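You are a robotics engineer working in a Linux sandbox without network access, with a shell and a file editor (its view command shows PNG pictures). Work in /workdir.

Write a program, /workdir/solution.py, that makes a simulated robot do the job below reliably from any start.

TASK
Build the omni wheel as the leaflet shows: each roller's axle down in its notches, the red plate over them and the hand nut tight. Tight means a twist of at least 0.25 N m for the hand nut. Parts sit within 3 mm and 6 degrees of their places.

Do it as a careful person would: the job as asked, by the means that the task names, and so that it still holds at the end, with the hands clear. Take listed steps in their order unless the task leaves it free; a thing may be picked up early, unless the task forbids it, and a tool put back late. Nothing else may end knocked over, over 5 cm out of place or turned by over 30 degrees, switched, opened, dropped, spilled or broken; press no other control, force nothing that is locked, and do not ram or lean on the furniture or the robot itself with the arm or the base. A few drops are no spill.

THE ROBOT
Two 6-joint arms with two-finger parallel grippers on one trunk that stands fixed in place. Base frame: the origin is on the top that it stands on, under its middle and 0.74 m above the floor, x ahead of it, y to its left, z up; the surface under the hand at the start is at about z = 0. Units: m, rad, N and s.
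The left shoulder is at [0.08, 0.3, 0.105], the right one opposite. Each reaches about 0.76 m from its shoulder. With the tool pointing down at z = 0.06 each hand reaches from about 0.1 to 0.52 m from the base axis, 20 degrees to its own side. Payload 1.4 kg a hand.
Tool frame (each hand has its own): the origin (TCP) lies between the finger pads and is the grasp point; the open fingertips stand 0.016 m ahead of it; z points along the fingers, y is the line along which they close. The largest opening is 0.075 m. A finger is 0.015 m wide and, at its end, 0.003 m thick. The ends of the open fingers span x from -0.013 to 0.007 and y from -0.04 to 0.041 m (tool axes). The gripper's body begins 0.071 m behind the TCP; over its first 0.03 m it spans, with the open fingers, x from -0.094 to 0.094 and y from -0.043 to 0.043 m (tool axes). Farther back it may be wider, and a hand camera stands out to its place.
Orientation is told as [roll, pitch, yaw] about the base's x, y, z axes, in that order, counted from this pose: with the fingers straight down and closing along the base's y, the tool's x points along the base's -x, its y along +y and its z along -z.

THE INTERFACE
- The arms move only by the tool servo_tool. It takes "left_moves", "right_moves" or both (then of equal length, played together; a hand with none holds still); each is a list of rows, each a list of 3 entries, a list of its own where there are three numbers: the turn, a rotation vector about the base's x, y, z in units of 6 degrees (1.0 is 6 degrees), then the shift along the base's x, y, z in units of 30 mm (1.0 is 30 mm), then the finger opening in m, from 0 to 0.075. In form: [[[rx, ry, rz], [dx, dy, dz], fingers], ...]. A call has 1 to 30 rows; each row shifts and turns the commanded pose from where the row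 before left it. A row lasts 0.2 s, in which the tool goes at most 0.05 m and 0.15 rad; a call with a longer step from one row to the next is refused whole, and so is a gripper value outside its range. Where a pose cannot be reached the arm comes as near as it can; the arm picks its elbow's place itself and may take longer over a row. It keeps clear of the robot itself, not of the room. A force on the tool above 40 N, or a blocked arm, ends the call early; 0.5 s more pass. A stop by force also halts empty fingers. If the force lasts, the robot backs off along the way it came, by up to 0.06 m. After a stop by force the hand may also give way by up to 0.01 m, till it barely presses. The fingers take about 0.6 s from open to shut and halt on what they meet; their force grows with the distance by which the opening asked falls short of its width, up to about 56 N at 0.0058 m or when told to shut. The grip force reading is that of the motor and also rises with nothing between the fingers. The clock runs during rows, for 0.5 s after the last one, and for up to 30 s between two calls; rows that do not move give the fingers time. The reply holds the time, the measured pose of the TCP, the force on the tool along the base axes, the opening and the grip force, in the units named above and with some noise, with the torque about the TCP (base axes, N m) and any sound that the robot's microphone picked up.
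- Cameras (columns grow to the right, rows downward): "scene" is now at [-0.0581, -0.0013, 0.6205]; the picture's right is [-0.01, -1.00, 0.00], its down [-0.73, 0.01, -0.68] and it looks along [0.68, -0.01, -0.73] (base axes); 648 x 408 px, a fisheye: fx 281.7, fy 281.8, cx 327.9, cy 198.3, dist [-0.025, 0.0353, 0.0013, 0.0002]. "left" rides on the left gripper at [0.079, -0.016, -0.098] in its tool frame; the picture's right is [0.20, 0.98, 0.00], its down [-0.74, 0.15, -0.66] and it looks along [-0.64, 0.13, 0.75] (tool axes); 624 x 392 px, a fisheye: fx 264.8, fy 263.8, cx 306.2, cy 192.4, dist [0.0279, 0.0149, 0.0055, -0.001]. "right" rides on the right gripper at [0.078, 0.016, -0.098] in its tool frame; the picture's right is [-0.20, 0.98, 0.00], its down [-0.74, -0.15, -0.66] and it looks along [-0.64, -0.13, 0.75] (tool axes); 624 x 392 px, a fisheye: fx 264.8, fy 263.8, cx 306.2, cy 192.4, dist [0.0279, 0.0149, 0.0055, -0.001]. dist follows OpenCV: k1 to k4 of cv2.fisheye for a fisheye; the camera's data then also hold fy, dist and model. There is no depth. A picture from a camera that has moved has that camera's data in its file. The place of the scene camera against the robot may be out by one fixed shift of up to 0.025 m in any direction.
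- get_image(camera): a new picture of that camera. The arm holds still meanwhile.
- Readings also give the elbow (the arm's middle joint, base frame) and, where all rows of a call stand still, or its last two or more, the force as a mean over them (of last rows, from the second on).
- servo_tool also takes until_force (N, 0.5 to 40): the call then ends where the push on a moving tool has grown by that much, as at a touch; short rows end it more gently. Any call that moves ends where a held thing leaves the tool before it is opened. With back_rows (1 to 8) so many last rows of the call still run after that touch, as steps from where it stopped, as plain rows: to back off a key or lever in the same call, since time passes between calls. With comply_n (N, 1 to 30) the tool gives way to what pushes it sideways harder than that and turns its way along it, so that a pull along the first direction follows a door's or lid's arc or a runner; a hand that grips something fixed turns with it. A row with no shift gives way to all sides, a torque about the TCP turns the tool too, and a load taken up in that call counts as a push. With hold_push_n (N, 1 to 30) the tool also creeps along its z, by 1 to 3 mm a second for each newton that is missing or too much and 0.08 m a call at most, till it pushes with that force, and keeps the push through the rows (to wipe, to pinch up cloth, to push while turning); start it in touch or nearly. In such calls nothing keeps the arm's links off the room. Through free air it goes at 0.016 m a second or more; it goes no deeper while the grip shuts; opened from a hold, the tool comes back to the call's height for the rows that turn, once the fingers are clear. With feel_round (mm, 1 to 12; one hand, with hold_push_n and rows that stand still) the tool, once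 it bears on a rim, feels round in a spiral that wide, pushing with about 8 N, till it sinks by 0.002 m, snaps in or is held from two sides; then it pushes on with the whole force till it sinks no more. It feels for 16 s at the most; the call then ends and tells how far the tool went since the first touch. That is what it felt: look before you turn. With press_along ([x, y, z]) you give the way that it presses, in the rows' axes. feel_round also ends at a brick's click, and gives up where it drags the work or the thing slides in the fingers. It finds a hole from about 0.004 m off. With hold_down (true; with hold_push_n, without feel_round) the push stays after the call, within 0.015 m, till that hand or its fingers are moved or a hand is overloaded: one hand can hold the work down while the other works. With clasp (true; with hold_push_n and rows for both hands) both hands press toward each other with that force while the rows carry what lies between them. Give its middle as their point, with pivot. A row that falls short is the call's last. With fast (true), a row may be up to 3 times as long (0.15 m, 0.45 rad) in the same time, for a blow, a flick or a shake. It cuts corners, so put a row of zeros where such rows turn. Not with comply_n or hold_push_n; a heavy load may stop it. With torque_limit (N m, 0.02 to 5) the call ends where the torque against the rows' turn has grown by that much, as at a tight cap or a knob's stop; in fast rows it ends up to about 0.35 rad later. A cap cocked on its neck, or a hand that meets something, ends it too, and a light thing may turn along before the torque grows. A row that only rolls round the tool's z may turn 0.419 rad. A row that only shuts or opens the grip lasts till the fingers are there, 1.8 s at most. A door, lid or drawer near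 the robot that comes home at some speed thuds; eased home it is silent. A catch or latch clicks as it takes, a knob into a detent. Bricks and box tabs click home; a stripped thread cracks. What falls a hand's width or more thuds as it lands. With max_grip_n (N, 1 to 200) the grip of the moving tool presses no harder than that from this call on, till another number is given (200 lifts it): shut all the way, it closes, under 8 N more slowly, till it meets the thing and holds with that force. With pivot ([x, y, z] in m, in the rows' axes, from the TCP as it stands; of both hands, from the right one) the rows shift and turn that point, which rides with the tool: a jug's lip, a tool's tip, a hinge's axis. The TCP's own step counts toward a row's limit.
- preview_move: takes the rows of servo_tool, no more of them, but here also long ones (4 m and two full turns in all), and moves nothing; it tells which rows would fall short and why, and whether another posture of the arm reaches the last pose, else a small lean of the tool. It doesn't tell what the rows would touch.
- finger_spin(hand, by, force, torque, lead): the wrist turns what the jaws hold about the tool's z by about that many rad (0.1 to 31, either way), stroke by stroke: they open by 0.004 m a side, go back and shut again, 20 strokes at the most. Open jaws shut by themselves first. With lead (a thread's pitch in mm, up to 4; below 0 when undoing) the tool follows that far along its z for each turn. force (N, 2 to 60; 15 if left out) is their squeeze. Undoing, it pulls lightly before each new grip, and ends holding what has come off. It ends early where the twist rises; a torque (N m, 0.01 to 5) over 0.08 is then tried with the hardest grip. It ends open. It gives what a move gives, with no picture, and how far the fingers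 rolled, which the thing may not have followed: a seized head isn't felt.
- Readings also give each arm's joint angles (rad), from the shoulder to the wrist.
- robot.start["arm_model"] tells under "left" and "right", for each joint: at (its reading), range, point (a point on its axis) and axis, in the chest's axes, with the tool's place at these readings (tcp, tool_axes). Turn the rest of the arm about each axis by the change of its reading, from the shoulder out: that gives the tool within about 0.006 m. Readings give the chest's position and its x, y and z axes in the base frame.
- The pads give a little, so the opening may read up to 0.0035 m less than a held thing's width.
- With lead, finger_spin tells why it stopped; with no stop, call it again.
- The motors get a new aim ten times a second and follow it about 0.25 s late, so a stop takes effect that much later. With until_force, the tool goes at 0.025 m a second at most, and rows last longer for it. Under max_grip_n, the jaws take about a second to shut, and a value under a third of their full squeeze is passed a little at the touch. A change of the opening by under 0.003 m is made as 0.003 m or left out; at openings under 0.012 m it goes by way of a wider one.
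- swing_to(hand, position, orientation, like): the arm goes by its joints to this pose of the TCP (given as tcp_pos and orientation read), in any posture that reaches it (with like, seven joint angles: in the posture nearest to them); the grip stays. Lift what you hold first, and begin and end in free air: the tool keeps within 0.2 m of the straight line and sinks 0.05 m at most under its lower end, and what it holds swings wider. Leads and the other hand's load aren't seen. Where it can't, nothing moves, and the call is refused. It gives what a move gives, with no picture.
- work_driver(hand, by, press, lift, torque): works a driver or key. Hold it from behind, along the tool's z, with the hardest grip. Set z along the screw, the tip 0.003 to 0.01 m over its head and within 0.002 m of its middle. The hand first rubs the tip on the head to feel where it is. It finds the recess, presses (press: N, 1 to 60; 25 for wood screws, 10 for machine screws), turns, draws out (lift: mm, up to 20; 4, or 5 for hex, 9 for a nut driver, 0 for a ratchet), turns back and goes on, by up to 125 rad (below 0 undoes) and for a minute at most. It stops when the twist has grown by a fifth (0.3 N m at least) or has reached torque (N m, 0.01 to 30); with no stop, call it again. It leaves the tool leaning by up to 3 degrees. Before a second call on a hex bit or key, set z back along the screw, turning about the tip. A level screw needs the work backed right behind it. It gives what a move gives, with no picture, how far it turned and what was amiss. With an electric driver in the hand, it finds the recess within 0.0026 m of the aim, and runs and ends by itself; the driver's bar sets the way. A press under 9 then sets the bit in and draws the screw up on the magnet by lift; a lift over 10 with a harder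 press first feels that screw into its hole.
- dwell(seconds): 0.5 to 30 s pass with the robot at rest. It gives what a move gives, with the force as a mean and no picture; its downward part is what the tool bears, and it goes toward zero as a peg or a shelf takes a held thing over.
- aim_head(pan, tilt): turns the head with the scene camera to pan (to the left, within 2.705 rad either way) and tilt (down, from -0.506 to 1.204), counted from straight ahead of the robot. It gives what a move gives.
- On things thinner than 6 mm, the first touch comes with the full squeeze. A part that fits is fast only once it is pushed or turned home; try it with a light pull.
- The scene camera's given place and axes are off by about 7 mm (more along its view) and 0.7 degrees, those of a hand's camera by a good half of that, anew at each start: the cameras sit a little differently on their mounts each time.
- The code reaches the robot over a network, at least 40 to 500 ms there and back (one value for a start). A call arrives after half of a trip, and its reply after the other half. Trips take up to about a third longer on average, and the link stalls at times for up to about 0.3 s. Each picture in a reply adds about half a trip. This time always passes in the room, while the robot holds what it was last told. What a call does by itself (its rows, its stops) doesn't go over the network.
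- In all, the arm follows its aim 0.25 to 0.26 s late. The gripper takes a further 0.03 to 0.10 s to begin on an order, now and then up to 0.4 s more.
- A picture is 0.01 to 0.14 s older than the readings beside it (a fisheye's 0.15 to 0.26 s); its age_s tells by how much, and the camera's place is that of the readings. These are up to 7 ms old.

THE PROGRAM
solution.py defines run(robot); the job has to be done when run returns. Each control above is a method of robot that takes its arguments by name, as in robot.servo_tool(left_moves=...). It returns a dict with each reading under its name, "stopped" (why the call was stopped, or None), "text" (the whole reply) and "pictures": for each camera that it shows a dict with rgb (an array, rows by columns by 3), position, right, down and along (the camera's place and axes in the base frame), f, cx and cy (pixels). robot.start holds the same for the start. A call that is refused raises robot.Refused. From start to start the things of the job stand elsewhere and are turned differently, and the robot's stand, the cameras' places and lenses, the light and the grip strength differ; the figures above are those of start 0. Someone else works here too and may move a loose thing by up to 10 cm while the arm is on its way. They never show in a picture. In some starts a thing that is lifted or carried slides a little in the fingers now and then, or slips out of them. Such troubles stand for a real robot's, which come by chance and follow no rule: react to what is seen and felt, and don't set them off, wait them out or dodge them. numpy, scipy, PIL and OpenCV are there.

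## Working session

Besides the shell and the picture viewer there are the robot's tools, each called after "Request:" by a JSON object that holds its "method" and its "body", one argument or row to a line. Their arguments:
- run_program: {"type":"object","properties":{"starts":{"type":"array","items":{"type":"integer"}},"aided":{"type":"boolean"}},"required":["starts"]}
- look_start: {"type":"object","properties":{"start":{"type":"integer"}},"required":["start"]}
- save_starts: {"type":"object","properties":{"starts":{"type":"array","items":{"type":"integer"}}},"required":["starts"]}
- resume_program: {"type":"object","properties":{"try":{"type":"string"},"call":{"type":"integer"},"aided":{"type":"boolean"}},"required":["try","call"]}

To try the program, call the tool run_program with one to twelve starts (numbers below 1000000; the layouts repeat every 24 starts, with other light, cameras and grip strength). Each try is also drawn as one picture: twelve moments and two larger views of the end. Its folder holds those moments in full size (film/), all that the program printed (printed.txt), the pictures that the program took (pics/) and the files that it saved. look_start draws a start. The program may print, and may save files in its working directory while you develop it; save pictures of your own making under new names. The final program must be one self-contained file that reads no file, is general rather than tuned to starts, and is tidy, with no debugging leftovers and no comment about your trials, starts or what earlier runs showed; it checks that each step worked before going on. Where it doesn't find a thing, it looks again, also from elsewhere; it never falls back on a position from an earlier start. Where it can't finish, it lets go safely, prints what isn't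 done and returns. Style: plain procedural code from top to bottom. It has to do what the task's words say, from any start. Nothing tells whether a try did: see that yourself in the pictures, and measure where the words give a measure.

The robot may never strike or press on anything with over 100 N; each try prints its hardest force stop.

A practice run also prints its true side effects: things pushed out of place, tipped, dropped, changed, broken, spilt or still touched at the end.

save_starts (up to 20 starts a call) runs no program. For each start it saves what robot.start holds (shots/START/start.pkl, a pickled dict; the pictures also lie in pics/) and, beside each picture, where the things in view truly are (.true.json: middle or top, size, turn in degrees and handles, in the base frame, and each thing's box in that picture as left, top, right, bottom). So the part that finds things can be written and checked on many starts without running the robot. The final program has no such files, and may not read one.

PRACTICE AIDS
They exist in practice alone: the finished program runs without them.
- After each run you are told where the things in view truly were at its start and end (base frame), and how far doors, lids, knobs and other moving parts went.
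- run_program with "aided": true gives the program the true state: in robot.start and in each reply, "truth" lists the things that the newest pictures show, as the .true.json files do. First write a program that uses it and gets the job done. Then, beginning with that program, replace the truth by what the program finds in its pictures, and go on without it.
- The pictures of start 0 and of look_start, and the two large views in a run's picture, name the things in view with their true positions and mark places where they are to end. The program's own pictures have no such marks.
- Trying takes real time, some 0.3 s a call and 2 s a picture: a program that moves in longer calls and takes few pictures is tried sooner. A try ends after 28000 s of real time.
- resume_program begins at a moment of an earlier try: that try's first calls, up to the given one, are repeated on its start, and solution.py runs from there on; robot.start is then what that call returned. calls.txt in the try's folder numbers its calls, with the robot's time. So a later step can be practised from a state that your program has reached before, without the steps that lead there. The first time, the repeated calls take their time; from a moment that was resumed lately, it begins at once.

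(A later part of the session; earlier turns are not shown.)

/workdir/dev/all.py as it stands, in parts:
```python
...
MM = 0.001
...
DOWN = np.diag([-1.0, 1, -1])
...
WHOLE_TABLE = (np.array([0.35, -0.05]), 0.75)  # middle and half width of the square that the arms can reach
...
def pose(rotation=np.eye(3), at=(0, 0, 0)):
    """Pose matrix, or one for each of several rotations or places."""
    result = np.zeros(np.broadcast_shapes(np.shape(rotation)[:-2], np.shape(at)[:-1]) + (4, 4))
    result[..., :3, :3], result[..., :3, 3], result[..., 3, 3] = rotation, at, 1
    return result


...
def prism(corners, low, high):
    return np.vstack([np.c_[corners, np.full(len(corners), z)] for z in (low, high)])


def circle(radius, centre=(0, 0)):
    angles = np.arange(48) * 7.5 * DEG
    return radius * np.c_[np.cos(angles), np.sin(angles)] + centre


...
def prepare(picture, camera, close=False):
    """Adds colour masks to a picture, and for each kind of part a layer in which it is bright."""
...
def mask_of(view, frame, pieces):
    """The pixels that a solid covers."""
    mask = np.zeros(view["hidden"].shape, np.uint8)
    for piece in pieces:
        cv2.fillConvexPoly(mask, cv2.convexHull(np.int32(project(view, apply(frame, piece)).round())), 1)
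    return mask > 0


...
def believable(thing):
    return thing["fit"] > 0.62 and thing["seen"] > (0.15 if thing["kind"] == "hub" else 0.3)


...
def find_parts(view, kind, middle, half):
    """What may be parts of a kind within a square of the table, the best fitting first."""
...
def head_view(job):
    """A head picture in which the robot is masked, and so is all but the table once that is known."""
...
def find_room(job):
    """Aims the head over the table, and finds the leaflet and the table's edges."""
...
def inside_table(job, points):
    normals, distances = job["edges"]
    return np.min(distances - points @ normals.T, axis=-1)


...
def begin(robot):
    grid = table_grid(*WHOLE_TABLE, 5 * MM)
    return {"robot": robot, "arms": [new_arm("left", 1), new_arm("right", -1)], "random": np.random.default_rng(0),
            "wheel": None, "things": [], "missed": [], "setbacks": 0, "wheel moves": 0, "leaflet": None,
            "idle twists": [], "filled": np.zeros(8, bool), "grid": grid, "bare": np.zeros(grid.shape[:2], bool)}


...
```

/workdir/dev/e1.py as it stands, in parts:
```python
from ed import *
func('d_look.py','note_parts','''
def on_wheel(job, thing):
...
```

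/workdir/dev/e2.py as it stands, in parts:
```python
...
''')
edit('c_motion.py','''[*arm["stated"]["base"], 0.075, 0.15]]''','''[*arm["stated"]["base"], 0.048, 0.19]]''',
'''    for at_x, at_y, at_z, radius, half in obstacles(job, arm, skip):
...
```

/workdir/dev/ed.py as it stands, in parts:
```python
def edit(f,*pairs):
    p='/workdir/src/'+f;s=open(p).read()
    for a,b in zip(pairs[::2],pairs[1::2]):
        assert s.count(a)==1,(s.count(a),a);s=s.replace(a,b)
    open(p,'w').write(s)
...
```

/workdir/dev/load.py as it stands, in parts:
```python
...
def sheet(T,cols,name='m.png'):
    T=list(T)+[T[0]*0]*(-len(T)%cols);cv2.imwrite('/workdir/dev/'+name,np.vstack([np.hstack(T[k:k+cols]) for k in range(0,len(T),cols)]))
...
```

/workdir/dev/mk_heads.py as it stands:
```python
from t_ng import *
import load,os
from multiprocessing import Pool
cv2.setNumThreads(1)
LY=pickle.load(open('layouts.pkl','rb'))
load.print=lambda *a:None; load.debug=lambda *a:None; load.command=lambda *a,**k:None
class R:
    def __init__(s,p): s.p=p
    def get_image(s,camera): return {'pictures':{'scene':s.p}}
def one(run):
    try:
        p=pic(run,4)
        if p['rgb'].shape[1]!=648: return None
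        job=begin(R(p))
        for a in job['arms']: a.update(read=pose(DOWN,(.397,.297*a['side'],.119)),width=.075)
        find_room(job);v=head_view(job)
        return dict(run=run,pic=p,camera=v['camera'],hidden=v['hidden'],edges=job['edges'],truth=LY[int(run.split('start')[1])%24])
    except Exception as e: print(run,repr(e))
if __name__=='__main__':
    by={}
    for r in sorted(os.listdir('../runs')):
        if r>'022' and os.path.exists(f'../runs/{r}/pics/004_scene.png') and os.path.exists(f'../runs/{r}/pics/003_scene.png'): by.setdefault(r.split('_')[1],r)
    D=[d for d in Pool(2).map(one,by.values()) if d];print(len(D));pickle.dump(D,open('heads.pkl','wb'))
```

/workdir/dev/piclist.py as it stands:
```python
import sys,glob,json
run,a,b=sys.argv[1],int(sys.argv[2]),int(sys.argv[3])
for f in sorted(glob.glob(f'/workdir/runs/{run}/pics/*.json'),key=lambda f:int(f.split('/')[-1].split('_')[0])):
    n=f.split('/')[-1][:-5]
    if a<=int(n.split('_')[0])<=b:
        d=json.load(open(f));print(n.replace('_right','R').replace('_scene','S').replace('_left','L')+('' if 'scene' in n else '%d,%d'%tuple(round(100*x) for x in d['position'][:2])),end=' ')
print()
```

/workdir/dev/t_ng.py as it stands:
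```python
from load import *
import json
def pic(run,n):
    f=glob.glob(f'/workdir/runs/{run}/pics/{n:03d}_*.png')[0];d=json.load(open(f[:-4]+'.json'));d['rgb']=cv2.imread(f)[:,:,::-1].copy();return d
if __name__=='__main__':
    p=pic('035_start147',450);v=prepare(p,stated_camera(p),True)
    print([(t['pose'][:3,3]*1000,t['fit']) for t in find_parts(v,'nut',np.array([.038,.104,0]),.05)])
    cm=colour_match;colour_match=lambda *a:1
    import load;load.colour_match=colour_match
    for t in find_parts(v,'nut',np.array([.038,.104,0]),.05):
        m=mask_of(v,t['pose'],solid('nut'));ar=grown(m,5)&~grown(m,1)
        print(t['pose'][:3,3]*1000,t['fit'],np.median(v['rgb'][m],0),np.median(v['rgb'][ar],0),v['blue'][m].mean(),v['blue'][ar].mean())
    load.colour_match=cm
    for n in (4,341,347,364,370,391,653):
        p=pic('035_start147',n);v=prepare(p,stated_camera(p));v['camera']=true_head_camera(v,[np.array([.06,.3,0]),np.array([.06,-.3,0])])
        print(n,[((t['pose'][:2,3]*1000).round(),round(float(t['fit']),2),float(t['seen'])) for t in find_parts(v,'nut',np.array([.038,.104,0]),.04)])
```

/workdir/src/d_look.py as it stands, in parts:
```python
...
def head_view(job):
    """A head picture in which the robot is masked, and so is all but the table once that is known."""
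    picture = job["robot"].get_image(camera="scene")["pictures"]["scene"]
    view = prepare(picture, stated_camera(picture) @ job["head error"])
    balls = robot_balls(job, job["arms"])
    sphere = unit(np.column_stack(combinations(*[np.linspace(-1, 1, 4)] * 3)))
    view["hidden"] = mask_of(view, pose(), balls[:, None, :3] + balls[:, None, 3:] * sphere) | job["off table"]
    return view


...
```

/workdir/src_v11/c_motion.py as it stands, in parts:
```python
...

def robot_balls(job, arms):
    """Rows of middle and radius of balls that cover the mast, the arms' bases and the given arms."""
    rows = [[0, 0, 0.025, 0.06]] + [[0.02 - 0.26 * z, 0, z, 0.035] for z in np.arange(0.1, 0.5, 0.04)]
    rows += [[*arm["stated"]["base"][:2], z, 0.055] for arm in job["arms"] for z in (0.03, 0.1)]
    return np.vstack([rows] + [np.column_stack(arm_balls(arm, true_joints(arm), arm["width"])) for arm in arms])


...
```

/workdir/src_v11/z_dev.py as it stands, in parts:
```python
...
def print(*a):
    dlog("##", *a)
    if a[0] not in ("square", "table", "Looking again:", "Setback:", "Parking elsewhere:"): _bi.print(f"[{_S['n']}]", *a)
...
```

View /workdir/dev/m.png

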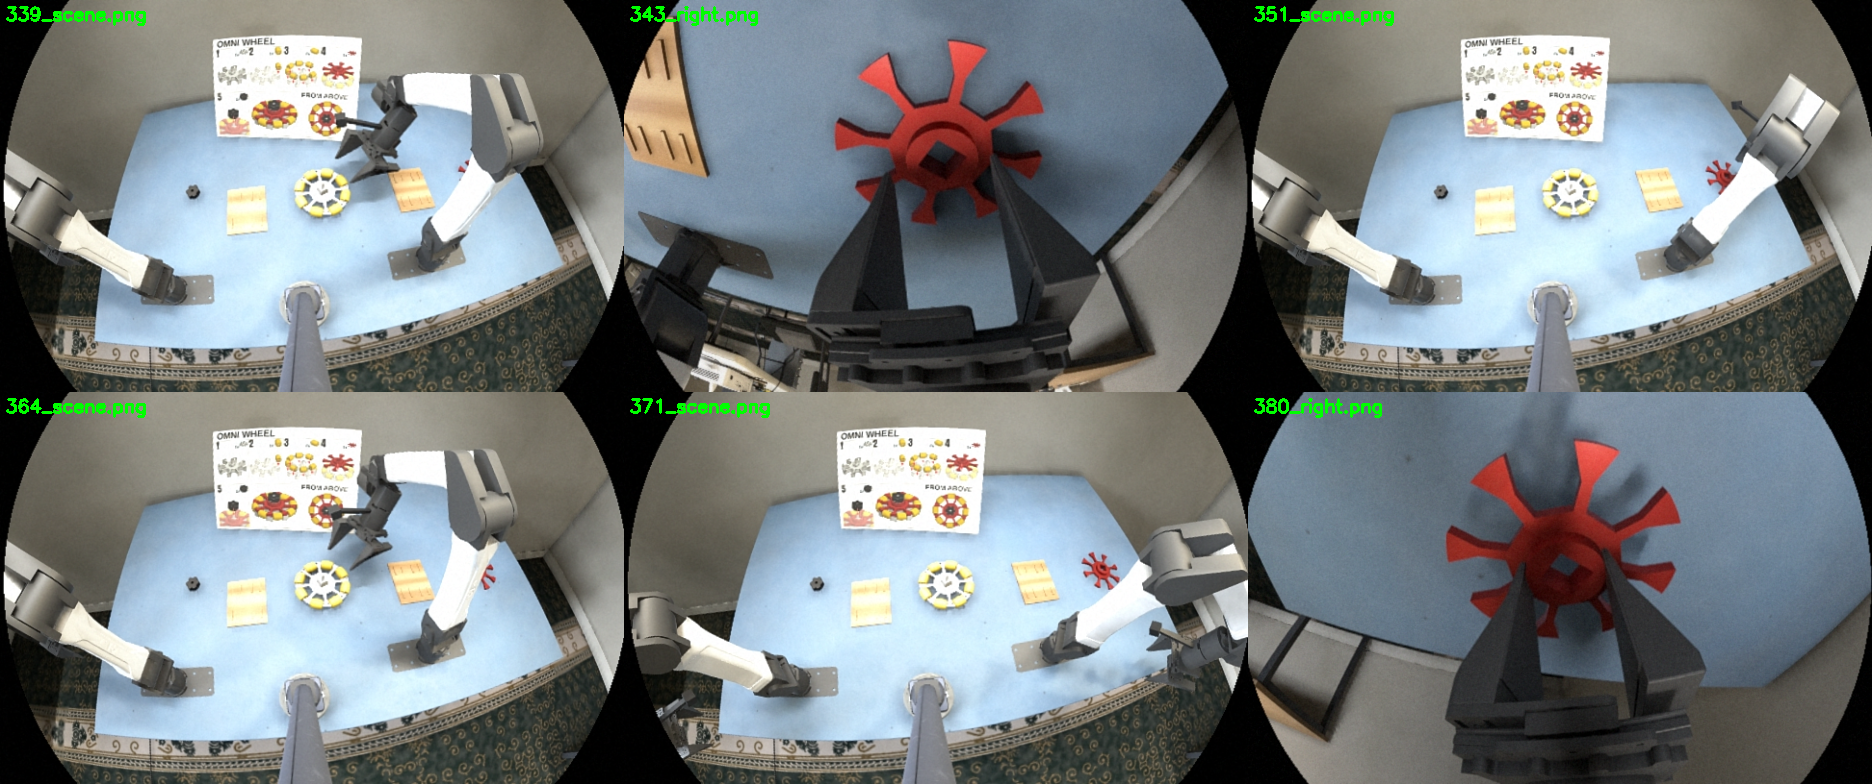

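Request:
{"method": "run_program", "body": {
  "starts": [214,215,216,218,219,220,221,222,223,224,225,226]
}}

```text
start 214: the program ran to its end; ended at 872 s after 452 calls; force stops 0; side effects: none; picture: runs/046_start214/film.png
truly, at the start (base frame, m): omni wheel hub middle [0.259, -0.13, 0.026], turned -93.0 degrees; rubber roller middle [0.121, -0.117, 0.012], turned -74.0 degrees; rubber roller middle [0.317, 0.267, 0.012], turned -154.0 degrees; rubber roller middle [0.378, 0.089, 0.012], turned 62.0 degrees; rubber roller middle [0.123, 0.131, 0.012], turned -177.0 degrees; rubber roller middle [0.37, -0.222, 0.012], turned -46.0 degrees; rubber roller middle [0.32, -0.434, 0.012], turned -121.0 degrees; rubber roller middle [0.374, -0.35, 0.012], turned 170.0 degrees; rubber roller middle [0.151, -0.236, 0.012], turned -121.0 degrees; clamp plate middle [0.106, -0.46, 0.009], turned -3.0 degrees; hand nut middle [0.358, 0.044, 0.009], turned -154.0 degrees; roller rack middle [0.254, -0.315, 0.004], turned -90.0 degrees; leaflet middle [0.515, -0.067, 0.133], turned -88.0 degrees; roller rack middle [0.237, 0.088, 0.004], turned -75.0 degrees
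truly, at the end (base frame, m): omni wheel hub middle [0.267, -0.129, 0.026], turned -163.0 degrees; rubber roller middle [0.251, -0.073, 0.014], turned -163.0 degrees; rubber roller middle [0.24, -0.18, 0.014], turned 152.0 degrees; rubber roller middle [0.284, -0.184, 0.014], turned 17.0 degrees; rubber roller middle [0.318, -0.156, 0.014], turned 62.0 degrees; rubber roller middle [0.323, -0.112, 0.014], turned -73.0 degrees; rubber roller middle [0.216, -0.101, 0.014], turned -118.0 degrees; rubber roller middle [0.212, -0.146, 0.014], turned 107.0 degrees; rubber roller middle [0.295, -0.078, 0.014], turned 152.0 degrees; clamp plate middle [0.267, -0.129, 0.026], turned 17.0 degrees; hand nut middle [0.267, -0.129, 0.044], turned -119.0 degrees; roller rack middle [0.254, -0.315, 0.004], turned -90.0 degrees; leaflet middle [0.515, -0.067, 0.133], turned -88.0 degrees; roller rack middle [0.237, 0.088, 0.004], turned -75.0 degrees
The wheel is built; the nut took 0.46 N m.

start 215: the program ran to its end; ended at 4436 s after 1617 calls; force stops 0; side effects: none; picture: runs/046_start215/film.png
truly, at the start (base frame, m): omni wheel hub middle [0.28, -0.268, 0.026], turned 16.0 degrees; rubber roller middle [0.324, 0.167, 0.012], turned 79.0 degrees; rubber roller middle [0.018, 0.132, 0.012], turned 28.0 degrees; rubber roller middle [0.429, -0.133, 0.012], turned 172.0 degrees; rubber roller middle [0.087, -0.141, 0.012], turned -81.0 degrees; rubber roller middle [0.15, -0.179, 0.012], turned 124.0 degrees; rubber roller middle [0.531, -0.233, 0.012], turned 19.0 degrees; rubber roller middle [0.448, -0.518, 0.012], turned -174.0 degrees; rubber roller middle [0.553, -0.337, 0.012], turned 89.0 degrees; clamp plate middle [0.726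, -0.452, 0.009], turned -62.0 degrees; hand nut middle [0.284, -0.052, 0.009], turned -102.0 degrees; roller rack middle [0.432, -0.39, 0.004], turned -28.0 degrees; leaflet middle [0.59, -0.059, 0.133], turned -37.0 degrees; roller rack middle [0.169, -0.022, 0.004], turned -45.0 degrees
truly, at the end (base frame, m): omni wheel hub middle [0.28, -0.269, 0.026], turned 16.0 degrees; rubber roller middle [0.252, -0.319, 0.014], turned -29.0 degrees; rubber roller middle [0.018, 0.132, 0.012], turned 28.0 degrees; rubber roller middle [0.309, -0.219, 0.014], turned 151.0 degrees; rubber roller middle [0.229, -0.241, 0.014], turned -119.0 degrees; rubber roller middle [0.336, -0.253, 0.014], turned 106.0 degrees; rubber roller middle [0.296, -0.325, 0.014], turned 16.0 degrees; rubber roller middle [0.331, -0.297, 0.014], turned -119.0 degrees; rubber roller middle [0.264, -0.213, 0.014], turned 16.0 degrees; clamp plate middle [0.726, -0.452, 0.009], turned -62.0 degrees; hand nut middle [0.284, -0.052, 0.009], turned -102.0 degrees; roller rack middle [0.432, -0.39, 0.004], turned -28.0 degrees; roller rack middle [0.169, -0.022, 0.004], turned -45.0 degrees
Setback: no loose roller is to be found within reach
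Setback: no loose roller is to be found within reach
Setback: the roller is not where it was last seen
Setback: no loose roller is to be found within reach
Setback: the roller is not where it was last seen
Setback: no loose roller is to be found within reach
Setback: no loose roller is to be found within reach
Setback: no loose roller is to be found within reach
Setback: no loose roller is to be found within reach
Setback: no loose roller is to be found within reach
Setback: no loose roller is to be found within reach
Setback: no loose roller is to be found within reach
Setback: no loose roller is to be found within reach
Setback: no loose roller is to be found within reach
Setback: no loose roller is to be found within reach
Setback: no loose roller is to be found within reach
Setback: no loose roller is to be found within reach
Setback: no loose roller is to be found within reach
Setback: no loose roller is to be found within reach
Setback: no loose roller is to be found within reach
Setback: no loose roller is to be found within reach
Setback: no loose roller is to be found within reach
Setback: no loose roller is to be found within reach
Setback: no loose roller is to be found within reach
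Setback: no loose roller is to be found within reach
Setback: no loose roller is to be found within reach
Setback: no loose roller is to be found within reach
Setback: no loose roller is to be found within reach
Setback: no loose roller is to be found within reach
Setback: no loose roller is to be found within reach
Not done: 7 of 8 rollers are seated, the plate is not on and the hand nut is not tight.

start 216: the program ran to its end; ended at 990 s after 480 calls; force stops 0; side effects: none; picture: runs/046_start216/film.png
truly, at the start (base frame, m): omni wheel hub middle [0.162, -0.098, 0.026], turned 165.0 degrees; rubber roller middle [0.183, 0.206, 0.012], turned -128.0 degrees; rubber roller middle [0.078, 0.095, 0.012], turned -33.0 degrees; rubber roller middle [0.367, 0.214, 0.012], turned -145.0 degrees; rubber roller middle [0.152, 0.048, 0.012], turned 82.0 degrees; rubber roller middle [0.164, -0.229, 0.012], turned 134.0 degrees; rubber roller middle [0.28, -0.181, 0.012], turned 175.0 degrees; rubber roller middle [0.313, -0.348, 0.014], turned 168.0 degrees; rubber roller middle [0.318, -0.07, 0.012], turned 114.0 degrees; clamp plate middle [0.224, -0.514, 0.009], turned -101.0 degrees; hand nut middle [0.349, 0.025, 0.009], turned -76.0 degrees; roller rack middle [0.391, -0.314, 0.004], turned -92.0 degrees; roller rack middle [0.254, 0.115, 0.004], turned -90.0 degrees; leaflet middle [0.552, -0.008, 0.133], turned -87.0 degrees
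truly, at the end (base frame, m): omni wheel hub middle [0.227, -0.08, 0.026], turned 46.0 degrees; rubber roller middle [0.284, -0.079, 0.014], turned 91.0 degrees; rubber roller middle [0.225, -0.022, 0.014], turned -179.0 degrees; rubber roller middle [0.228, -0.139, 0.014], turned -179.0 degrees; rubber roller middle [0.266, -0.039, 0.014], turned -44.0 degrees; rubber roller middle [0.169, -0.082, 0.014], turned 91.0 degrees; rubber roller middle [0.185, -0.04, 0.014], turned 46.0 degrees; rubber roller middle [0.186, -0.122, 0.014], turned 136.0 degrees; rubber roller middle [0.268, -0.121, 0.014], turned 46.0 degrees; clamp plate middle [0.227, -0.08, 0.026], turned -44.0 degrees; hand nut middle [0.227, -0.08, 0.044], turned -35.0 degrees; roller rack middle [0.391, -0.315, 0.004], turned -92.0 degrees; leaflet middle [0.552, -0.008, 0.133], turned -87.0 degrees; roller rack middle [0.254, 0.115, 0.004], turned -90.0 degrees
The wheel is built; the nut took 0.44 N m.

start 218: the program ran to its end; ended at 841 s after 383 calls; force stops 0; side effects: none; picture: runs/046_start218/film.png
truly, at the start (base frame, m): omni wheel hub middle [0.251, -0.227, 0.026], turned -13.0 degrees; rubber roller middle [0.148, -0.136, 0.017], turned 82.0 degrees; rubber roller middle [0.319, -0.111, 0.012], turned -15.0 degrees; rubber roller middle [0.345, -0.014, 0.012], turned -46.0 degrees; rubber roller middle [0.396, -0.195, 0.012], turned -32.0 degrees; rubber roller middle [0.313, -0.393, 0.012], turned 103.0 degrees; rubber roller middle [0.381, -0.07, 0.012], turned 133.0 degrees; rubber roller middle [0.491, -0.179, 0.012], turned -153.0 degrees; rubber roller middle [0.41, -0.13, 0.012], turned -52.0 degrees; clamp plate middle [0.609, -0.238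, 0.009], turned 42.0 degrees; hand nut middle [0.274, 0.087, 0.009], turned 158.0 degrees; roller rack middle [0.473, -0.326, 0.004], turned -45.0 degrees; leaflet middle [0.514, 0.103, 0.133], turned -42.0 degrees; roller rack middle [0.135, -0.089, 0.004], turned -16.0 degrees
truly, at the end (base frame, m): omni wheel hub middle [0.259, -0.232, 0.026], turned -160.0 degrees; rubber roller middle [0.312, -0.257, 0.014], turned -115.0 degrees; rubber roller middle [0.278, -0.287, 0.014], turned -160.0 degrees; rubber roller middle [0.284, -0.18, 0.014], turned 154.0 degrees; rubber roller middle [0.206, -0.207, 0.014], turned -115.0 degrees; rubber roller middle [0.234, -0.284, 0.014], turned -26.0 degrees; rubber roller middle [0.314, -0.213, 0.014], turned -71.0 degrees; rubber roller middle [0.204, -0.252, 0.014], turned 110.0 degrees; rubber roller middle [0.239, -0.177, 0.014], turned -161.0 degrees; clamp plate middle [0.259, -0.232, 0.026], turned -70.0 degrees; hand nut middle [0.259, -0.232, 0.044], turned 151.0 degrees; roller rack middle [0.473, -0.326, 0.004], turned -45.0 degrees; roller rack middle [0.135, -0.089, 0.004], turned -16.0 degrees; leaflet middle [0.514, 0.103, 0.133], turned -42.0 degrees
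The wheel is built; the nut took 0.55 N m.

start 219: the program ran to its end; ended at 891 s after 446 calls; force stops 0; side effects: none; picture: runs/046_start219/film.png
truly, at the start (base frame, m): omni wheel hub middle [0.309, -0.296, 0.026], turned 52.0 degrees; rubber roller middle [0.245, -0.133, 0.012], turned -6.0 degrees; rubber roller middle [0.134, -0.14, 0.012], turned -7.0 degrees; rubber roller middle [0.454, -0.139, 0.012], turned -92.0 degrees; rubber roller middle [0.376, -0.106, 0.012], turned -50.0 degrees; rubber roller middle [0.708, -0.264, 0.012], turned -136.0 degrees; rubber roller middle [0.575, -0.363, 0.012], turned -97.0 degrees; rubber roller middle [0.625, -0.276, 0.012], turned -97.0 degrees; rubber roller middle [0.392, -0.197, 0.012], turned -68.0 degrees; clamp plate middle [0.563, -0.578, 0.009], turned -20.0 degrees; hand nut middle [0.038, 0.104, 0.009], turned -61.0 degrees; roller rack middle [0.473, -0.326, 0.004], turned -45.0 degrees; leaflet middle [0.481, 0.097, 0.133], turned -53.0 degrees; roller rack middle [0.169, -0.022, 0.004], turned -45.0 degrees
truly, at the end (base frame, m): omni wheel hub middle [0.316, -0.3, 0.026], turned -91.0 degrees; rubber roller middle [0.314, -0.358, 0.014], turned 179.0 degrees; rubber roller middle [0.318, -0.242, 0.014], turned 179.0 degrees; rubber roller middle [0.258, -0.298, 0.014], turned 88.0 degrees; rubber roller middle [0.356, -0.342, 0.014], turned 44.0 degrees; rubber roller middle [0.374, -0.302, 0.014], turned 88.0 degrees; rubber roller middle [0.276, -0.258, 0.014], turned -137.0 degrees; rubber roller middle [0.358, -0.26, 0.014], turned 134.0 degrees; rubber roller middle [0.274, -0.34, 0.014], turned 134.0 degrees; clamp plate middle [0.316, -0.299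, 0.026], turned 178.0 degrees; hand nut middle [0.316, -0.3, 0.044], turned -115.0 degrees; roller rack middle [0.473, -0.326, 0.004], turned -45.0 degrees; roller rack middle [0.169, -0.022, 0.004], turned -45.0 degrees; leaflet middle [0.481, 0.097, 0.133], turned -53.0 degrees
The wheel is built; the nut took 0.45 N m.

start 220: the program ran to its end; ended at 1078 s after 477 calls; force stops 0; side effects: none; picture: runs/046_start220/film.png
truly, at the start (base frame, m): omni wheel hub middle [0.385, -0.181, 0.026], turned -33.0 degrees; rubber roller middle [0.297, 0.124, 0.012], turned 119.0 degrees; rubber roller middle [0.263, -0.246, 0.012], turned 106.0 degrees; rubber roller middle [0.139, -0.206, 0.012], turned 36.0 degrees; rubber roller middle [0.252, -0.111, 0.012], turned 58.0 degrees; rubber roller middle [0.366, -0.036, 0.012], turned -64.0 degrees; rubber roller middle [0.431, -0.552, 0.012], turned -62.0 degrees; rubber roller middle [0.312, -0.418, 0.012], turned -71.0 degrees; rubber roller middle [0.548, -0.219, 0.012], turned 95.0 degrees; clamp plate middle [0.671, -0.386, 0.009], turned 169.0 degrees; hand nut middle [0.123, 0.204, 0.009], turned -68.0 degrees; roller rack middle [0.473, -0.326, 0.004], turned -45.0 degrees; leaflet middle [0.613, -0.005, 0.133], turned -42.0 degrees; roller rack middle [0.169, -0.022, 0.004], turned -45.0 degrees
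truly, at the end (base frame, m): omni wheel hub middle [0.382, -0.193, 0.026], turned 115.0 degrees; rubber roller middle [0.358, -0.141, 0.014], turned -155.0 degrees; rubber roller middle [0.436, -0.214, 0.014], turned -110.0 degrees; rubber roller middle [0.402, -0.139, 0.014], turned 160.0 degrees; rubber roller middle [0.406, -0.246, 0.014], turned -155.0 degrees; rubber roller middle [0.327, -0.173, 0.014], turned 69.0 degrees; rubber roller middle [0.329, -0.218, 0.014], turned 115.0 degrees; rubber roller middle [0.434, -0.169, 0.014], turned 115.0 degrees; rubber roller middle [0.362, -0.248, 0.014], turned 160.0 degrees; clamp plate middle [0.382, -0.193, 0.026], turned -65.0 degrees; hand nut middle [0.382, -0.193, 0.044], turned 133.0 degrees; roller rack middle [0.473, -0.326, 0.004], turned -45.0 degrees; roller rack middle [0.169, -0.022, 0.004], turned -45.0 degrees
The wheel is built; the nut took 0.44 N m.

start 221: the program ran to its end; ended at 1113 s after 533 calls; force stops 0; side effects: none; picture: runs/046_start221/film.png
truly, at the start (base frame, m): omni wheel hub middle [0.308, -0.277, 0.026], turned -56.0 degrees; rubber roller middle [0.486, -0.203, 0.012], turned -168.0 degrees; rubber roller middle [0.379, -0.119, 0.012], turned -126.0 degrees; rubber roller middle [0.115, -0.02, 0.012], turned -169.0 degrees; rubber roller middle [0.393, -0.201, 0.012], turned -96.0 degrees; rubber roller middle [0.417, -0.434, 0.012], turned -106.0 degrees; rubber roller middle [0.585, -0.278, 0.012], turned -65.0 degrees; rubber roller middle [0.777, -0.349, 0.012], turned -167.0 degrees; rubber roller middle [0.521, -0.509, 0.012], turned -134.0 degrees; clamp plate middle [0.626, -0.596, 0.009], turned -49.0 degrees; hand nut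 middle [0.261, 0.122, 0.009], turned 161.0 degrees; roller rack middle [0.508, -0.361, 0.004], turned -45.0 degrees; leaflet middle [0.626, -0.05, 0.133], turned -37.0 degrees; roller rack middle [0.204, -0.057, 0.004], turned -45.0 degrees
truly, at the end (base frame, m): omni wheel hub middle [0.351, -0.329, 0.026], turned -172.0 degrees; rubber roller middle [0.397, -0.363, 0.014], turned 53.0 degrees; rubber roller middle [0.408, -0.32, 0.014], turned 98.0 degrees; rubber roller middle [0.359, -0.386, 0.014], turned 8.0 degrees; rubber roller middle [0.386, -0.283, 0.014], turned 143.0 degrees; rubber roller middle [0.316, -0.376, 0.014], turned 143.0 degrees; rubber roller middle [0.293, -0.338, 0.014], turned 98.0 degrees; rubber roller middle [0.304, -0.294, 0.014], turned 53.0 degrees; rubber roller middle [0.342, -0.271, 0.014], turned -172.0 degrees; clamp plate middle [0.351, -0.329, 0.026], turned -172.0 degrees; hand nut middle [0.351, -0.329, 0.044], turned -34.0 degrees; roller rack middle [0.204, -0.057, 0.004], turned -45.0 degrees; roller rack middle [0.508, -0.361, 0.004], turned -45.0 degrees; leaflet middle [0.626, -0.05, 0.133], turned -37.0 degrees
Setback: the right arm was stopped: stopped in row 12 (right hand): the held thing left the tool; the commanded pose is now the measured one
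Looking again: the plate lies loose on the hub
The wheel is built; the nut took 0.50 N m.

start 222: the program ran to its end; ended at 1067 s after 517 calls; force stops 0; side effects: none; picture: runs/046_start222/film.png
truly, at the start (base frame, m): omni wheel hub middle [0.365, -0.12, 0.026], turned -45.0 degrees; rubber roller middle [0.184, -0.134, 0.012], turned 27.0 degrees; rubber roller middle [0.296, -0.027, 0.012], turned 17.0 degrees; rubber roller middle [-0.014, 0.216, 0.012], turned 99.0 degrees; rubber roller middle [0.105, 0.069, 0.012], turned 173.0 degrees; rubber roller middle [0.441, -0.225, 0.012], turned -99.0 degrees; rubber roller middle [0.595, -0.332, 0.012], turned 6.0 degrees; rubber roller middle [0.301, -0.331, 0.012], turned -146.0 degrees; rubber roller middle [0.233, -0.184, 0.012], turned -117.0 degrees; clamp plate middle [0.674, -0.438, 0.009], turned 121.0 degrees; hand nut middle [0.224, 0.155, 0.009], turned 124.0 degrees; roller rack middle [0.473, -0.326, 0.004], turned -45.0 degrees; leaflet middle [0.531, 0.063, 0.133], turned -34.0 degrees; roller rack middle [0.169, -0.022, 0.004], turned -45.0 degrees
truly, at the end (base frame, m): omni wheel hub middle [0.371, -0.136, 0.026], turned 104.0 degrees; rubber roller middle [0.401, -0.086, 0.014], turned 149.0 degrees; rubber roller middle [0.341, -0.186, 0.014], turned 149.0 degrees; rubber roller middle [0.321, -0.106, 0.014], turned -121.0 degrees; rubber roller middle [0.314, -0.15, 0.014], turned -76.0 degrees; rubber roller middle [0.427, -0.122, 0.014], turned 103.0 degrees; rubber roller middle [0.357, -0.08, 0.014], turned -166.0 degrees; rubber roller middle [0.42, -0.166, 0.014], turned 59.0 degrees; rubber roller middle [0.385, -0.192, 0.014], turned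 14.0 degrees; clamp plate middle [0.371, -0.136, 0.026], turned -76.0 degrees; hand nut middle [0.371, -0.136, 0.044], turned 25.0 degrees; roller rack middle [0.473, -0.326, 0.004], turned -45.0 degrees; roller rack middle [0.169, -0.022, 0.004], turned -45.0 degrees; leaflet middle [0.531, 0.063, 0.133], turned -34.0 degrees
Setback: the left arm fell short by 47 mm
The wheel is built; the nut took 0.46 N m.

start 223: the program ran to its end; ended at 1043 s after 473 calls; force stops 0; side effects: none; picture: runs/046_start223/film.png
truly, at the start (base frame, m): omni wheel hub middle [0.312, -0.253, 0.026], turned 136.0 degrees; rubber roller middle [0.112, -0.081, 0.017], turned -133.0 degrees; rubber roller middle [0.197, -0.031, 0.012], turned -19.0 degrees; rubber roller middle [0.256, -0.392, 0.012], turned -57.0 degrees; rubber roller middle [0.282, -0.125, 0.012], turned 61.0 degrees; rubber roller middle [0.553, -0.437, 0.012], turned -159.0 degrees; rubber roller middle [0.184, -0.488, 0.012], turned -19.0 degrees; rubber roller middle [0.49, -0.309, 0.012], turned 32.0 degrees; rubber roller middle [0.601, -0.536, 0.012], turned 13.0 degrees; clamp plate middle [0.453, -0.58, 0.009], turned 125.0 degrees; hand nut middle [0.15, -0.256, 0.009], turned 84.0 degrees; leaflet middle [0.363, -0.004, 0.133], turned -45.0 degrees; roller rack middle [0.402, -0.397, 0.004], turned -45.0 degrees; roller rack middle [0.098, -0.093, 0.004], turned -45.0 degrees
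truly, at the end (base frame, m): omni wheel hub middle [0.309, -0.256, 0.026], turned 4.0 degrees; rubber roller middle [0.271, -0.3, 0.014], turned 139.0 degrees; rubber roller middle [0.347, -0.212, 0.014], turned 139.0 degrees; rubber roller middle [0.305, -0.198, 0.014], turned -176.0 degrees; rubber roller middle [0.367, -0.252, 0.014], turned -86.0 degrees; rubber roller middle [0.265, -0.219, 0.014], turned 49.0 degrees; rubber roller middle [0.314, -0.314, 0.014], turned -176.0 degrees; rubber roller middle [0.252, -0.261, 0.014], turned -86.0 degrees; rubber roller middle [0.353, -0.294, 0.014], turned -131.0 degrees; clamp plate middle [0.309, -0.256, 0.026], turned 4.0 degrees; hand nut middle [0.309, -0.256, 0.044], turned 87.0 degrees; roller rack middle [0.402, -0.397, 0.004], turned -45.0 degrees; leaflet middle [0.363, -0.004, 0.133], turned -45.0 degrees; roller rack middle [0.098, -0.094, 0.004], turned -45.0 degrees
The wheel is built; the nut took 0.42 N m.

start 224: the program ran to its end; ended at 892 s after 454 calls; force stops 0; side effects: none; picture: runs/046_start224/film.png
truly, at the start (base frame, m): omni wheel hub middle [0.335, -0.166, 0.026], turned 85.0 degrees; rubber roller middle [0.147, -0.061, 0.012], turned 4.0 degrees; rubber roller middle [0.359, 0.165, 0.012], turned 117.0 degrees; rubber roller middle [0.349, -0.271, 0.012], turned -12.0 degrees; rubber roller middle [0.359, -0.04, 0.012], turned 38.0 degrees; rubber roller middle [0.196, -0.303, 0.012], turned -163.0 degrees; rubber roller middle [0.091, -0.496, 0.012], turned -56.0 degrees; rubber roller middle [0.213, -0.2, 0.012], turned -87.0 degrees; rubber roller middle [0.416, -0.439, 0.012], turned 26.0 degrees; clamp plate middle [0.194, -0.599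, 0.009], turned 178.0 degrees; hand nut middle [0.376, 0.088, 0.009], turned -30.0 degrees; roller rack middle [0.246, -0.425, 0.004], turned -66.0 degrees; leaflet middle [0.555, -0.116, 0.133], turned -79.0 degrees; roller rack middle [0.254, 0.015, 0.004], turned -90.0 degrees
truly, at the end (base frame, m): omni wheel hub middle [0.338, -0.159, 0.026], turned -3.0 degrees; rubber roller middle [0.396, -0.163, 0.014], turned -93.0 degrees; rubber roller middle [0.334, -0.217, 0.014], turned -4.0 degrees; rubber roller middle [0.28, -0.156, 0.014], turned -93.0 degrees; rubber roller middle [0.381, -0.121, 0.014], turned -49.0 degrees; rubber roller middle [0.376, -0.203, 0.014], turned 41.0 degrees; rubber roller middle [0.3, -0.116, 0.014], turned -139.0 degrees; rubber roller middle [0.342, -0.102, 0.014], turned 177.0 degrees; rubber roller middle [0.295, -0.198, 0.014], turned -49.0 degrees; clamp plate middle [0.338, -0.159, 0.026], turned -93.0 degrees; hand nut middle [0.338, -0.159, 0.044], turned -150.0 degrees; roller rack middle [0.246, -0.425, 0.004], turned -66.0 degrees; leaflet middle [0.555, -0.116, 0.133], turned -79.0 degrees; roller rack middle [0.254, 0.015, 0.004], turned -90.0 degrees
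The wheel is built; the nut took 0.42 N m.

start 225: the program ran to its end; ended at 877 s after 418 calls; force stops 0; side effects: none; picture: runs/046_start225/film.png
truly, at the start (base frame, m): omni wheel hub middle [0.269, -0.307, 0.026], turned -83.0 degrees; rubber roller middle [0.273, -0.015, 0.012], turned -7.0 degrees; rubber roller middle [0.338, -0.182, 0.012], turned 147.0 degrees; rubber roller middle [0.188, -0.079, 0.017], turned 35.0 degrees; rubber roller middle [0.43, -0.206, 0.012], turned -118.0 degrees; rubber roller middle [0.579, -0.24, 0.012], turned -61.0 degrees; rubber roller middle [0.473, -0.112, 0.012], turned -36.0 degrees; rubber roller middle [0.509, -0.182, 0.012], turned 42.0 degrees; rubber roller middle [0.403, -0.43, 0.012], turned -125.0 degrees; clamp plate middle [0.628, -0.536, 0.009], turned 87.0 degrees; hand nut middle [0.127, 0.089, 0.009], turned 154.0 degrees; roller rack middle [0.508, -0.361, 0.004], turned -45.0 degrees; leaflet middle [0.548, 0.057, 0.133], turned -33.0 degrees; roller rack middle [0.158, -0.073, 0.004], turned -16.0 degrees
truly, at the end (base frame, m): omni wheel hub middle [0.276, -0.317, 0.026], turned 152.0 degrees; rubber roller middle [0.326, -0.344, 0.014], turned -118.0 degrees; rubber roller middle [0.292, -0.373, 0.014], turned 17.0 degrees; rubber roller middle [0.303, -0.266, 0.014], turned 152.0 degrees; rubber roller middle [0.22, -0.334, 0.014], turned 107.0 degrees; rubber roller middle [0.331, -0.3, 0.014], turned 107.0 degrees; rubber roller middle [0.259, -0.262, 0.014], turned -163.0 degrees; rubber roller middle [0.225, -0.29, 0.014], turned -118.0 degrees; rubber roller middle [0.248, -0.368, 0.014], turned 152.0 degrees; clamp plate middle [0.276,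 -0.317, 0.026], turned -28.0 degrees; hand nut middle [0.276, -0.317, 0.044], turned -35.0 degrees; roller rack middle [0.508, -0.361, 0.004], turned -45.0 degrees; roller rack middle [0.158, -0.074, 0.004], turned -16.0 degrees; leaflet middle [0.548, 0.057, 0.133], turned -33.0 degrees
The wheel is built; the nut took 0.40 N m.

start 226: the program ran to its end; ended at 1101 s after 460 calls; force stops 0; side effects: none; picture: runs/046_start226/film.png
truly, at the start (base frame, m): omni wheel hub middle [0.386, -0.14, 0.026], turned 151.0 degrees; rubber roller middle [0.162, -0.215, 0.012], turned 59.0 degrees; rubber roller middle [0.217, -0.231, 0.012], turned -131.0 degrees; rubber roller middle [0.281, 0.188, 0.012], turned -130.0 degrees; rubber roller middle [0.317, -0.033, 0.012], turned -175.0 degrees; rubber roller middle [0.332, -0.285, 0.012], turned -104.0 degrees; rubber roller middle [0.291, -0.389, 0.012], turned -110.0 degrees; rubber roller middle [0.547, -0.204, 0.012], turned 129.0 degrees; rubber roller middle [0.458, -0.378, 0.017], turned 44.0 degrees; clamp plate middle [0.607, -0.409, 0.009], turned -134.0 degrees; hand nut middle [0.202, 0.116, 0.009], turned 60.0 degrees; roller rack middle [0.473, -0.326, 0.004], turned -45.0 degrees; leaflet middle [0.552, 0.059, 0.133], turned -35.0 degrees; roller rack middle [0.169, -0.022, 0.004], turned -45.0 degrees
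truly, at the end (base frame, m): omni wheel hub middle [0.39, -0.142, 0.026], turned 25.0 degrees; rubber roller middle [0.335, -0.122, 0.014], turned -110.0 degrees; rubber roller middle [0.442, -0.118, 0.014], turned 115.0 degrees; rubber roller middle [0.445, -0.162, 0.014], turned 70.0 degrees; rubber roller middle [0.415, -0.195, 0.014], turned 25.0 degrees; rubber roller middle [0.371, -0.197, 0.014], turned 160.0 degrees; rubber roller middle [0.41, -0.088, 0.014], turned 160.0 degrees; rubber roller middle [0.365, -0.09, 0.014], turned 25.0 degrees; rubber roller middle [0.338, -0.167, 0.014], turned -64.0 degrees; clamp plate middle [0.39, -0.142, 0.026], turned 115.0 degrees; hand nut middle [0.39, -0.142, 0.044], turned -72.0 degrees; roller rack middle [0.473, -0.326, 0.004], turned -45.0 degrees; roller rack middle [0.169, -0.022, 0.004], turned -45.0 degrees; leaflet middle [0.552, 0.059, 0.133], turned -35.0 degrees
The wheel is built; the nut took 0.40 N m.
```

```bash
cd /workdir/dev; python piclist.py 046_start215 190 330; cat > t_215.py <<'E'
from mk_heads import *
import load
run='046_start215'
R_=R(pic(run,3));job=begin(R_)
for a in job['arms']: a.update(read=pose(DOWN,(.397,.297*a['side'],.119)),width=.075)
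find_room(job);R_.p=pic(run,4);v=head_view(job)
import builtins;P=builtins.print
P(job['edges'][0].round(2).tolist(),job['edges'][1].round(3).tolist(),inside_table(job,np.array([.018,.132,0])))
P([(t['pose'][:3,3]*1000,t['fit'],t['seen']) for t in find_parts(v,'roller',np.array([.018,.132,0]),.05)])
im=v['rgb'][:,:,::-1].copy();a=im.copy();a[v['hidden']]//=3;b=im.copy();b[v['table']]=(0,255,0)
cv2.imwrite('m.png',np.hstack([im,a,b]))
E
python t_215.py
```

```text
190R21,-2 195R21,-3 197R17,-26 199R17,-26 201R17,-26 206R17,-25 207S 214R11,-22 218R10,-22 223R10,-22 225R20,-31 227R19,-32 229R19,-32 234R20,-32 235S 237L-1,46 238L-1,46 241R-1,-46 242S 244L18,31 246R22,-38 247S 249L16,23 251R25,-18 252S 254L8,42 256R11,-47 257S 260L13,15 262R25,-18 263S 265L22,25 267R18,-42 268S 271L-1,46 273R-1,-46 274S 275S 278R23,-23 281R24,-25 282S 284L-1,46 285L-1,46 288R-1,-46 289S 292L18,31 294R22,-38 295S 297L16,22 299R25,-18 300S 303L8,42 305R10,-47 306S 309L13,15 311R25,-18 312S 314L23,25 316R18,-43 317S 320L-1,46 322R-1,-46 323S 324S 327R24,-23 330R24,-25 
[[0.7, 0.72, 0.0], [-0.72, 0.7, 0.0], [-0.7, -0.72, 0.0], [0.72, -0.7, 0.0]] [0.583, 0.291, 0.227, 1.03] 0.21158425248936524
[]
```

View /workdir/dev/m.png

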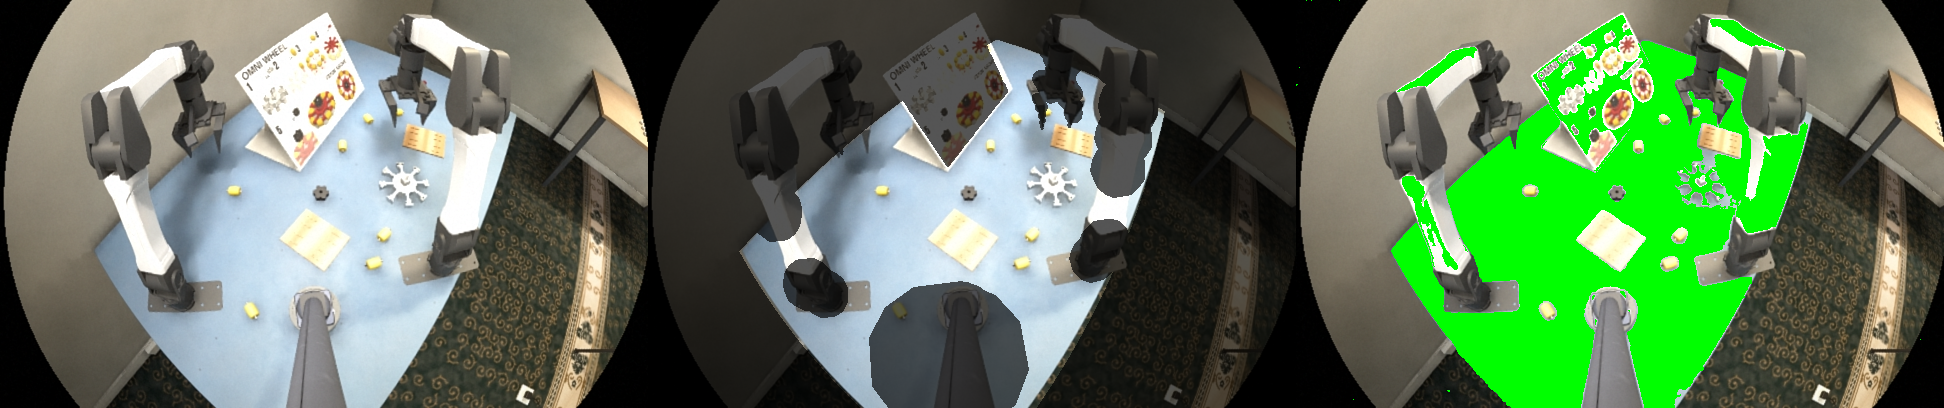

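```bash
cd /workdir/dev; grep -n "robot_balls" ../src/[a-y]*.py | cut -c1-140; cp heads.pkl heads_old.pkl; python - <<'E'
from ed import *
edit('c_motion.py','def robot_balls(job, arms):','def robot_balls(job, arms, mast_top=0.5):','np.arange(0.1, 0.5, 0.04)','np.arange(0.1, mast_top, 0.04)')
edit('d_look.py','''    balls = robot_balls(job, job["arms"])
''','''    balls = robot_balls(job, job["arms"], mast_top=0.28)  # balls nearer the head would mask much bare table
''')
E
OMP_NUM_THREADS=1 python mk_heads.py | tail -3; cat > t_heads3.py <<'E'
from load import *
import sys,collections
from multiprocessing import Pool
cv2.setNumThreads(1)
D=pickle.load(open(sys.argv[1],'rb'))
def one(i):
    d=D[i];v=prepare(d['pic'],d['camera']);h=d['truth'][0];s=d['run'].split('start')[1];out=[]
    v['hidden']=d['hidden']|mask_of(v,pose(at=[*h['centre'][:2],0]),[prism(circle(70*MM),10*MM,22*MM)])
    for k in('roller','nut'):
        F=[f for f in find_parts(v,k,*WHOLE_TABLE) if inside_table(d,f['pose'][:3,3])>-.01];T=[t for t in d['truth'] if t['name'].endswith(k)]
        for t in T:
            if norm(t['centre'][:2])<.23:
                m=max([f['fit'] for f in F if norm(f['pose'][:2,3]-t['centre'][:2])<.02]+[0]);out.append((k,'ok' if m>.62 else 'weak' if m else 'miss',s,t['centre'][:2]))
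        for f in F:
            if norm(f['pose'][:2,3])<.23 and all(norm(f['pose'][:2,3]-t['centre'][:2])>.025 for t in T): out.append((k,'FALSE' if believable(f) else 'falseweak',s,f['pose'][:2,3].round(2).tolist()))
    return out
if __name__=='__main__':
    R=sum(Pool(2).map(one,range(len(D))),[]);print(len(D),sorted(collections.Counter(r[:2] for r in R).items()))
    print(str([r for r in R if r[1] not in('ok','falseweak') or r[:2]==('nut','falseweak')])[:1300])
    T=[]
    for d in D[::6]:
        a=d['pic']['rgb'][:,:,::-1].copy();a[d['hidden'],2]=255;T.append(a[228:,210:430])
    sheet(T,8)
E
OMP_NUM_THREADS=1 python t_heads3.py heads_old.pkl;OMP_NUM_THREADS=1 python t_heads3.py heads.pkl
```

```text
../src/c_motion.py:35:def robot_balls(job, arms):
../src/c_motion.py:44:    rows = list(robot_balls(job, [other for other in job["arms"] if other["name"] != arm["name"]])[:, [0, 1, 2, 3, 3]]
../src/d_look.py:7:    balls = robot_balls(job, job["arms"])
142
119 [(('nut', 'ok'), 22), (('roller', 'falseweak'), 5), (('roller', 'miss'), 1), (('roller', 'ok'), 138), (('roller', 'weak'), 10)]
[('roller', 'weak', '0', [0.078, 0.095]), ('roller', 'weak', '7', [0.112, -0.081]), ('roller', 'weak', '8', [0.147, -0.061]), ('roller', 'weak', '45', [0.135, 0.032]), ('roller', 'weak', '45', [0.102, -0.111]), ('roller', 'weak', '122', [0.148, -0.136]), ('roller', 'weak', '129', [0.188, -0.079]), ('roller', 'weak', '141', [0.135, 0.032]), ('roller', 'weak', '165', [0.135, 0.032]), ('roller', 'weak', '165', [0.102, -0.111]), ('roller', 'miss', '157', [0.056, 0.09])]
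142 [(('nut', 'ok'), 26), (('roller', 'falseweak'), 5), (('roller', 'miss'), 1), (('roller', 'ok'), 165), (('roller', 'weak'), 12)]
[('roller', 'weak', '0', [0.078, 0.095]), ('roller', 'weak', '7', [0.112, -0.081]), ('roller', 'weak', '8', [0.147, -0.061]), ('roller', 'weak', '45', [0.135, 0.032]), ('roller', 'weak', '45', [0.102, -0.111]), ('roller', 'weak', '122', [0.148, -0.136]), ('roller', 'weak', '129', [0.188, -0.079]), ('roller', 'weak', '141', [0.135, 0.032]), ('roller', 'weak', '165', [0.135, 0.032]), ('roller', 'weak', '165', [0.102, -0.111]), ('roller', 'miss', '157', [0.056, 0.09]), ('roller', 'weak', '205', [0.056, 0.09]), ('roller', 'weak', '223', [0.112, -0.081])]
```

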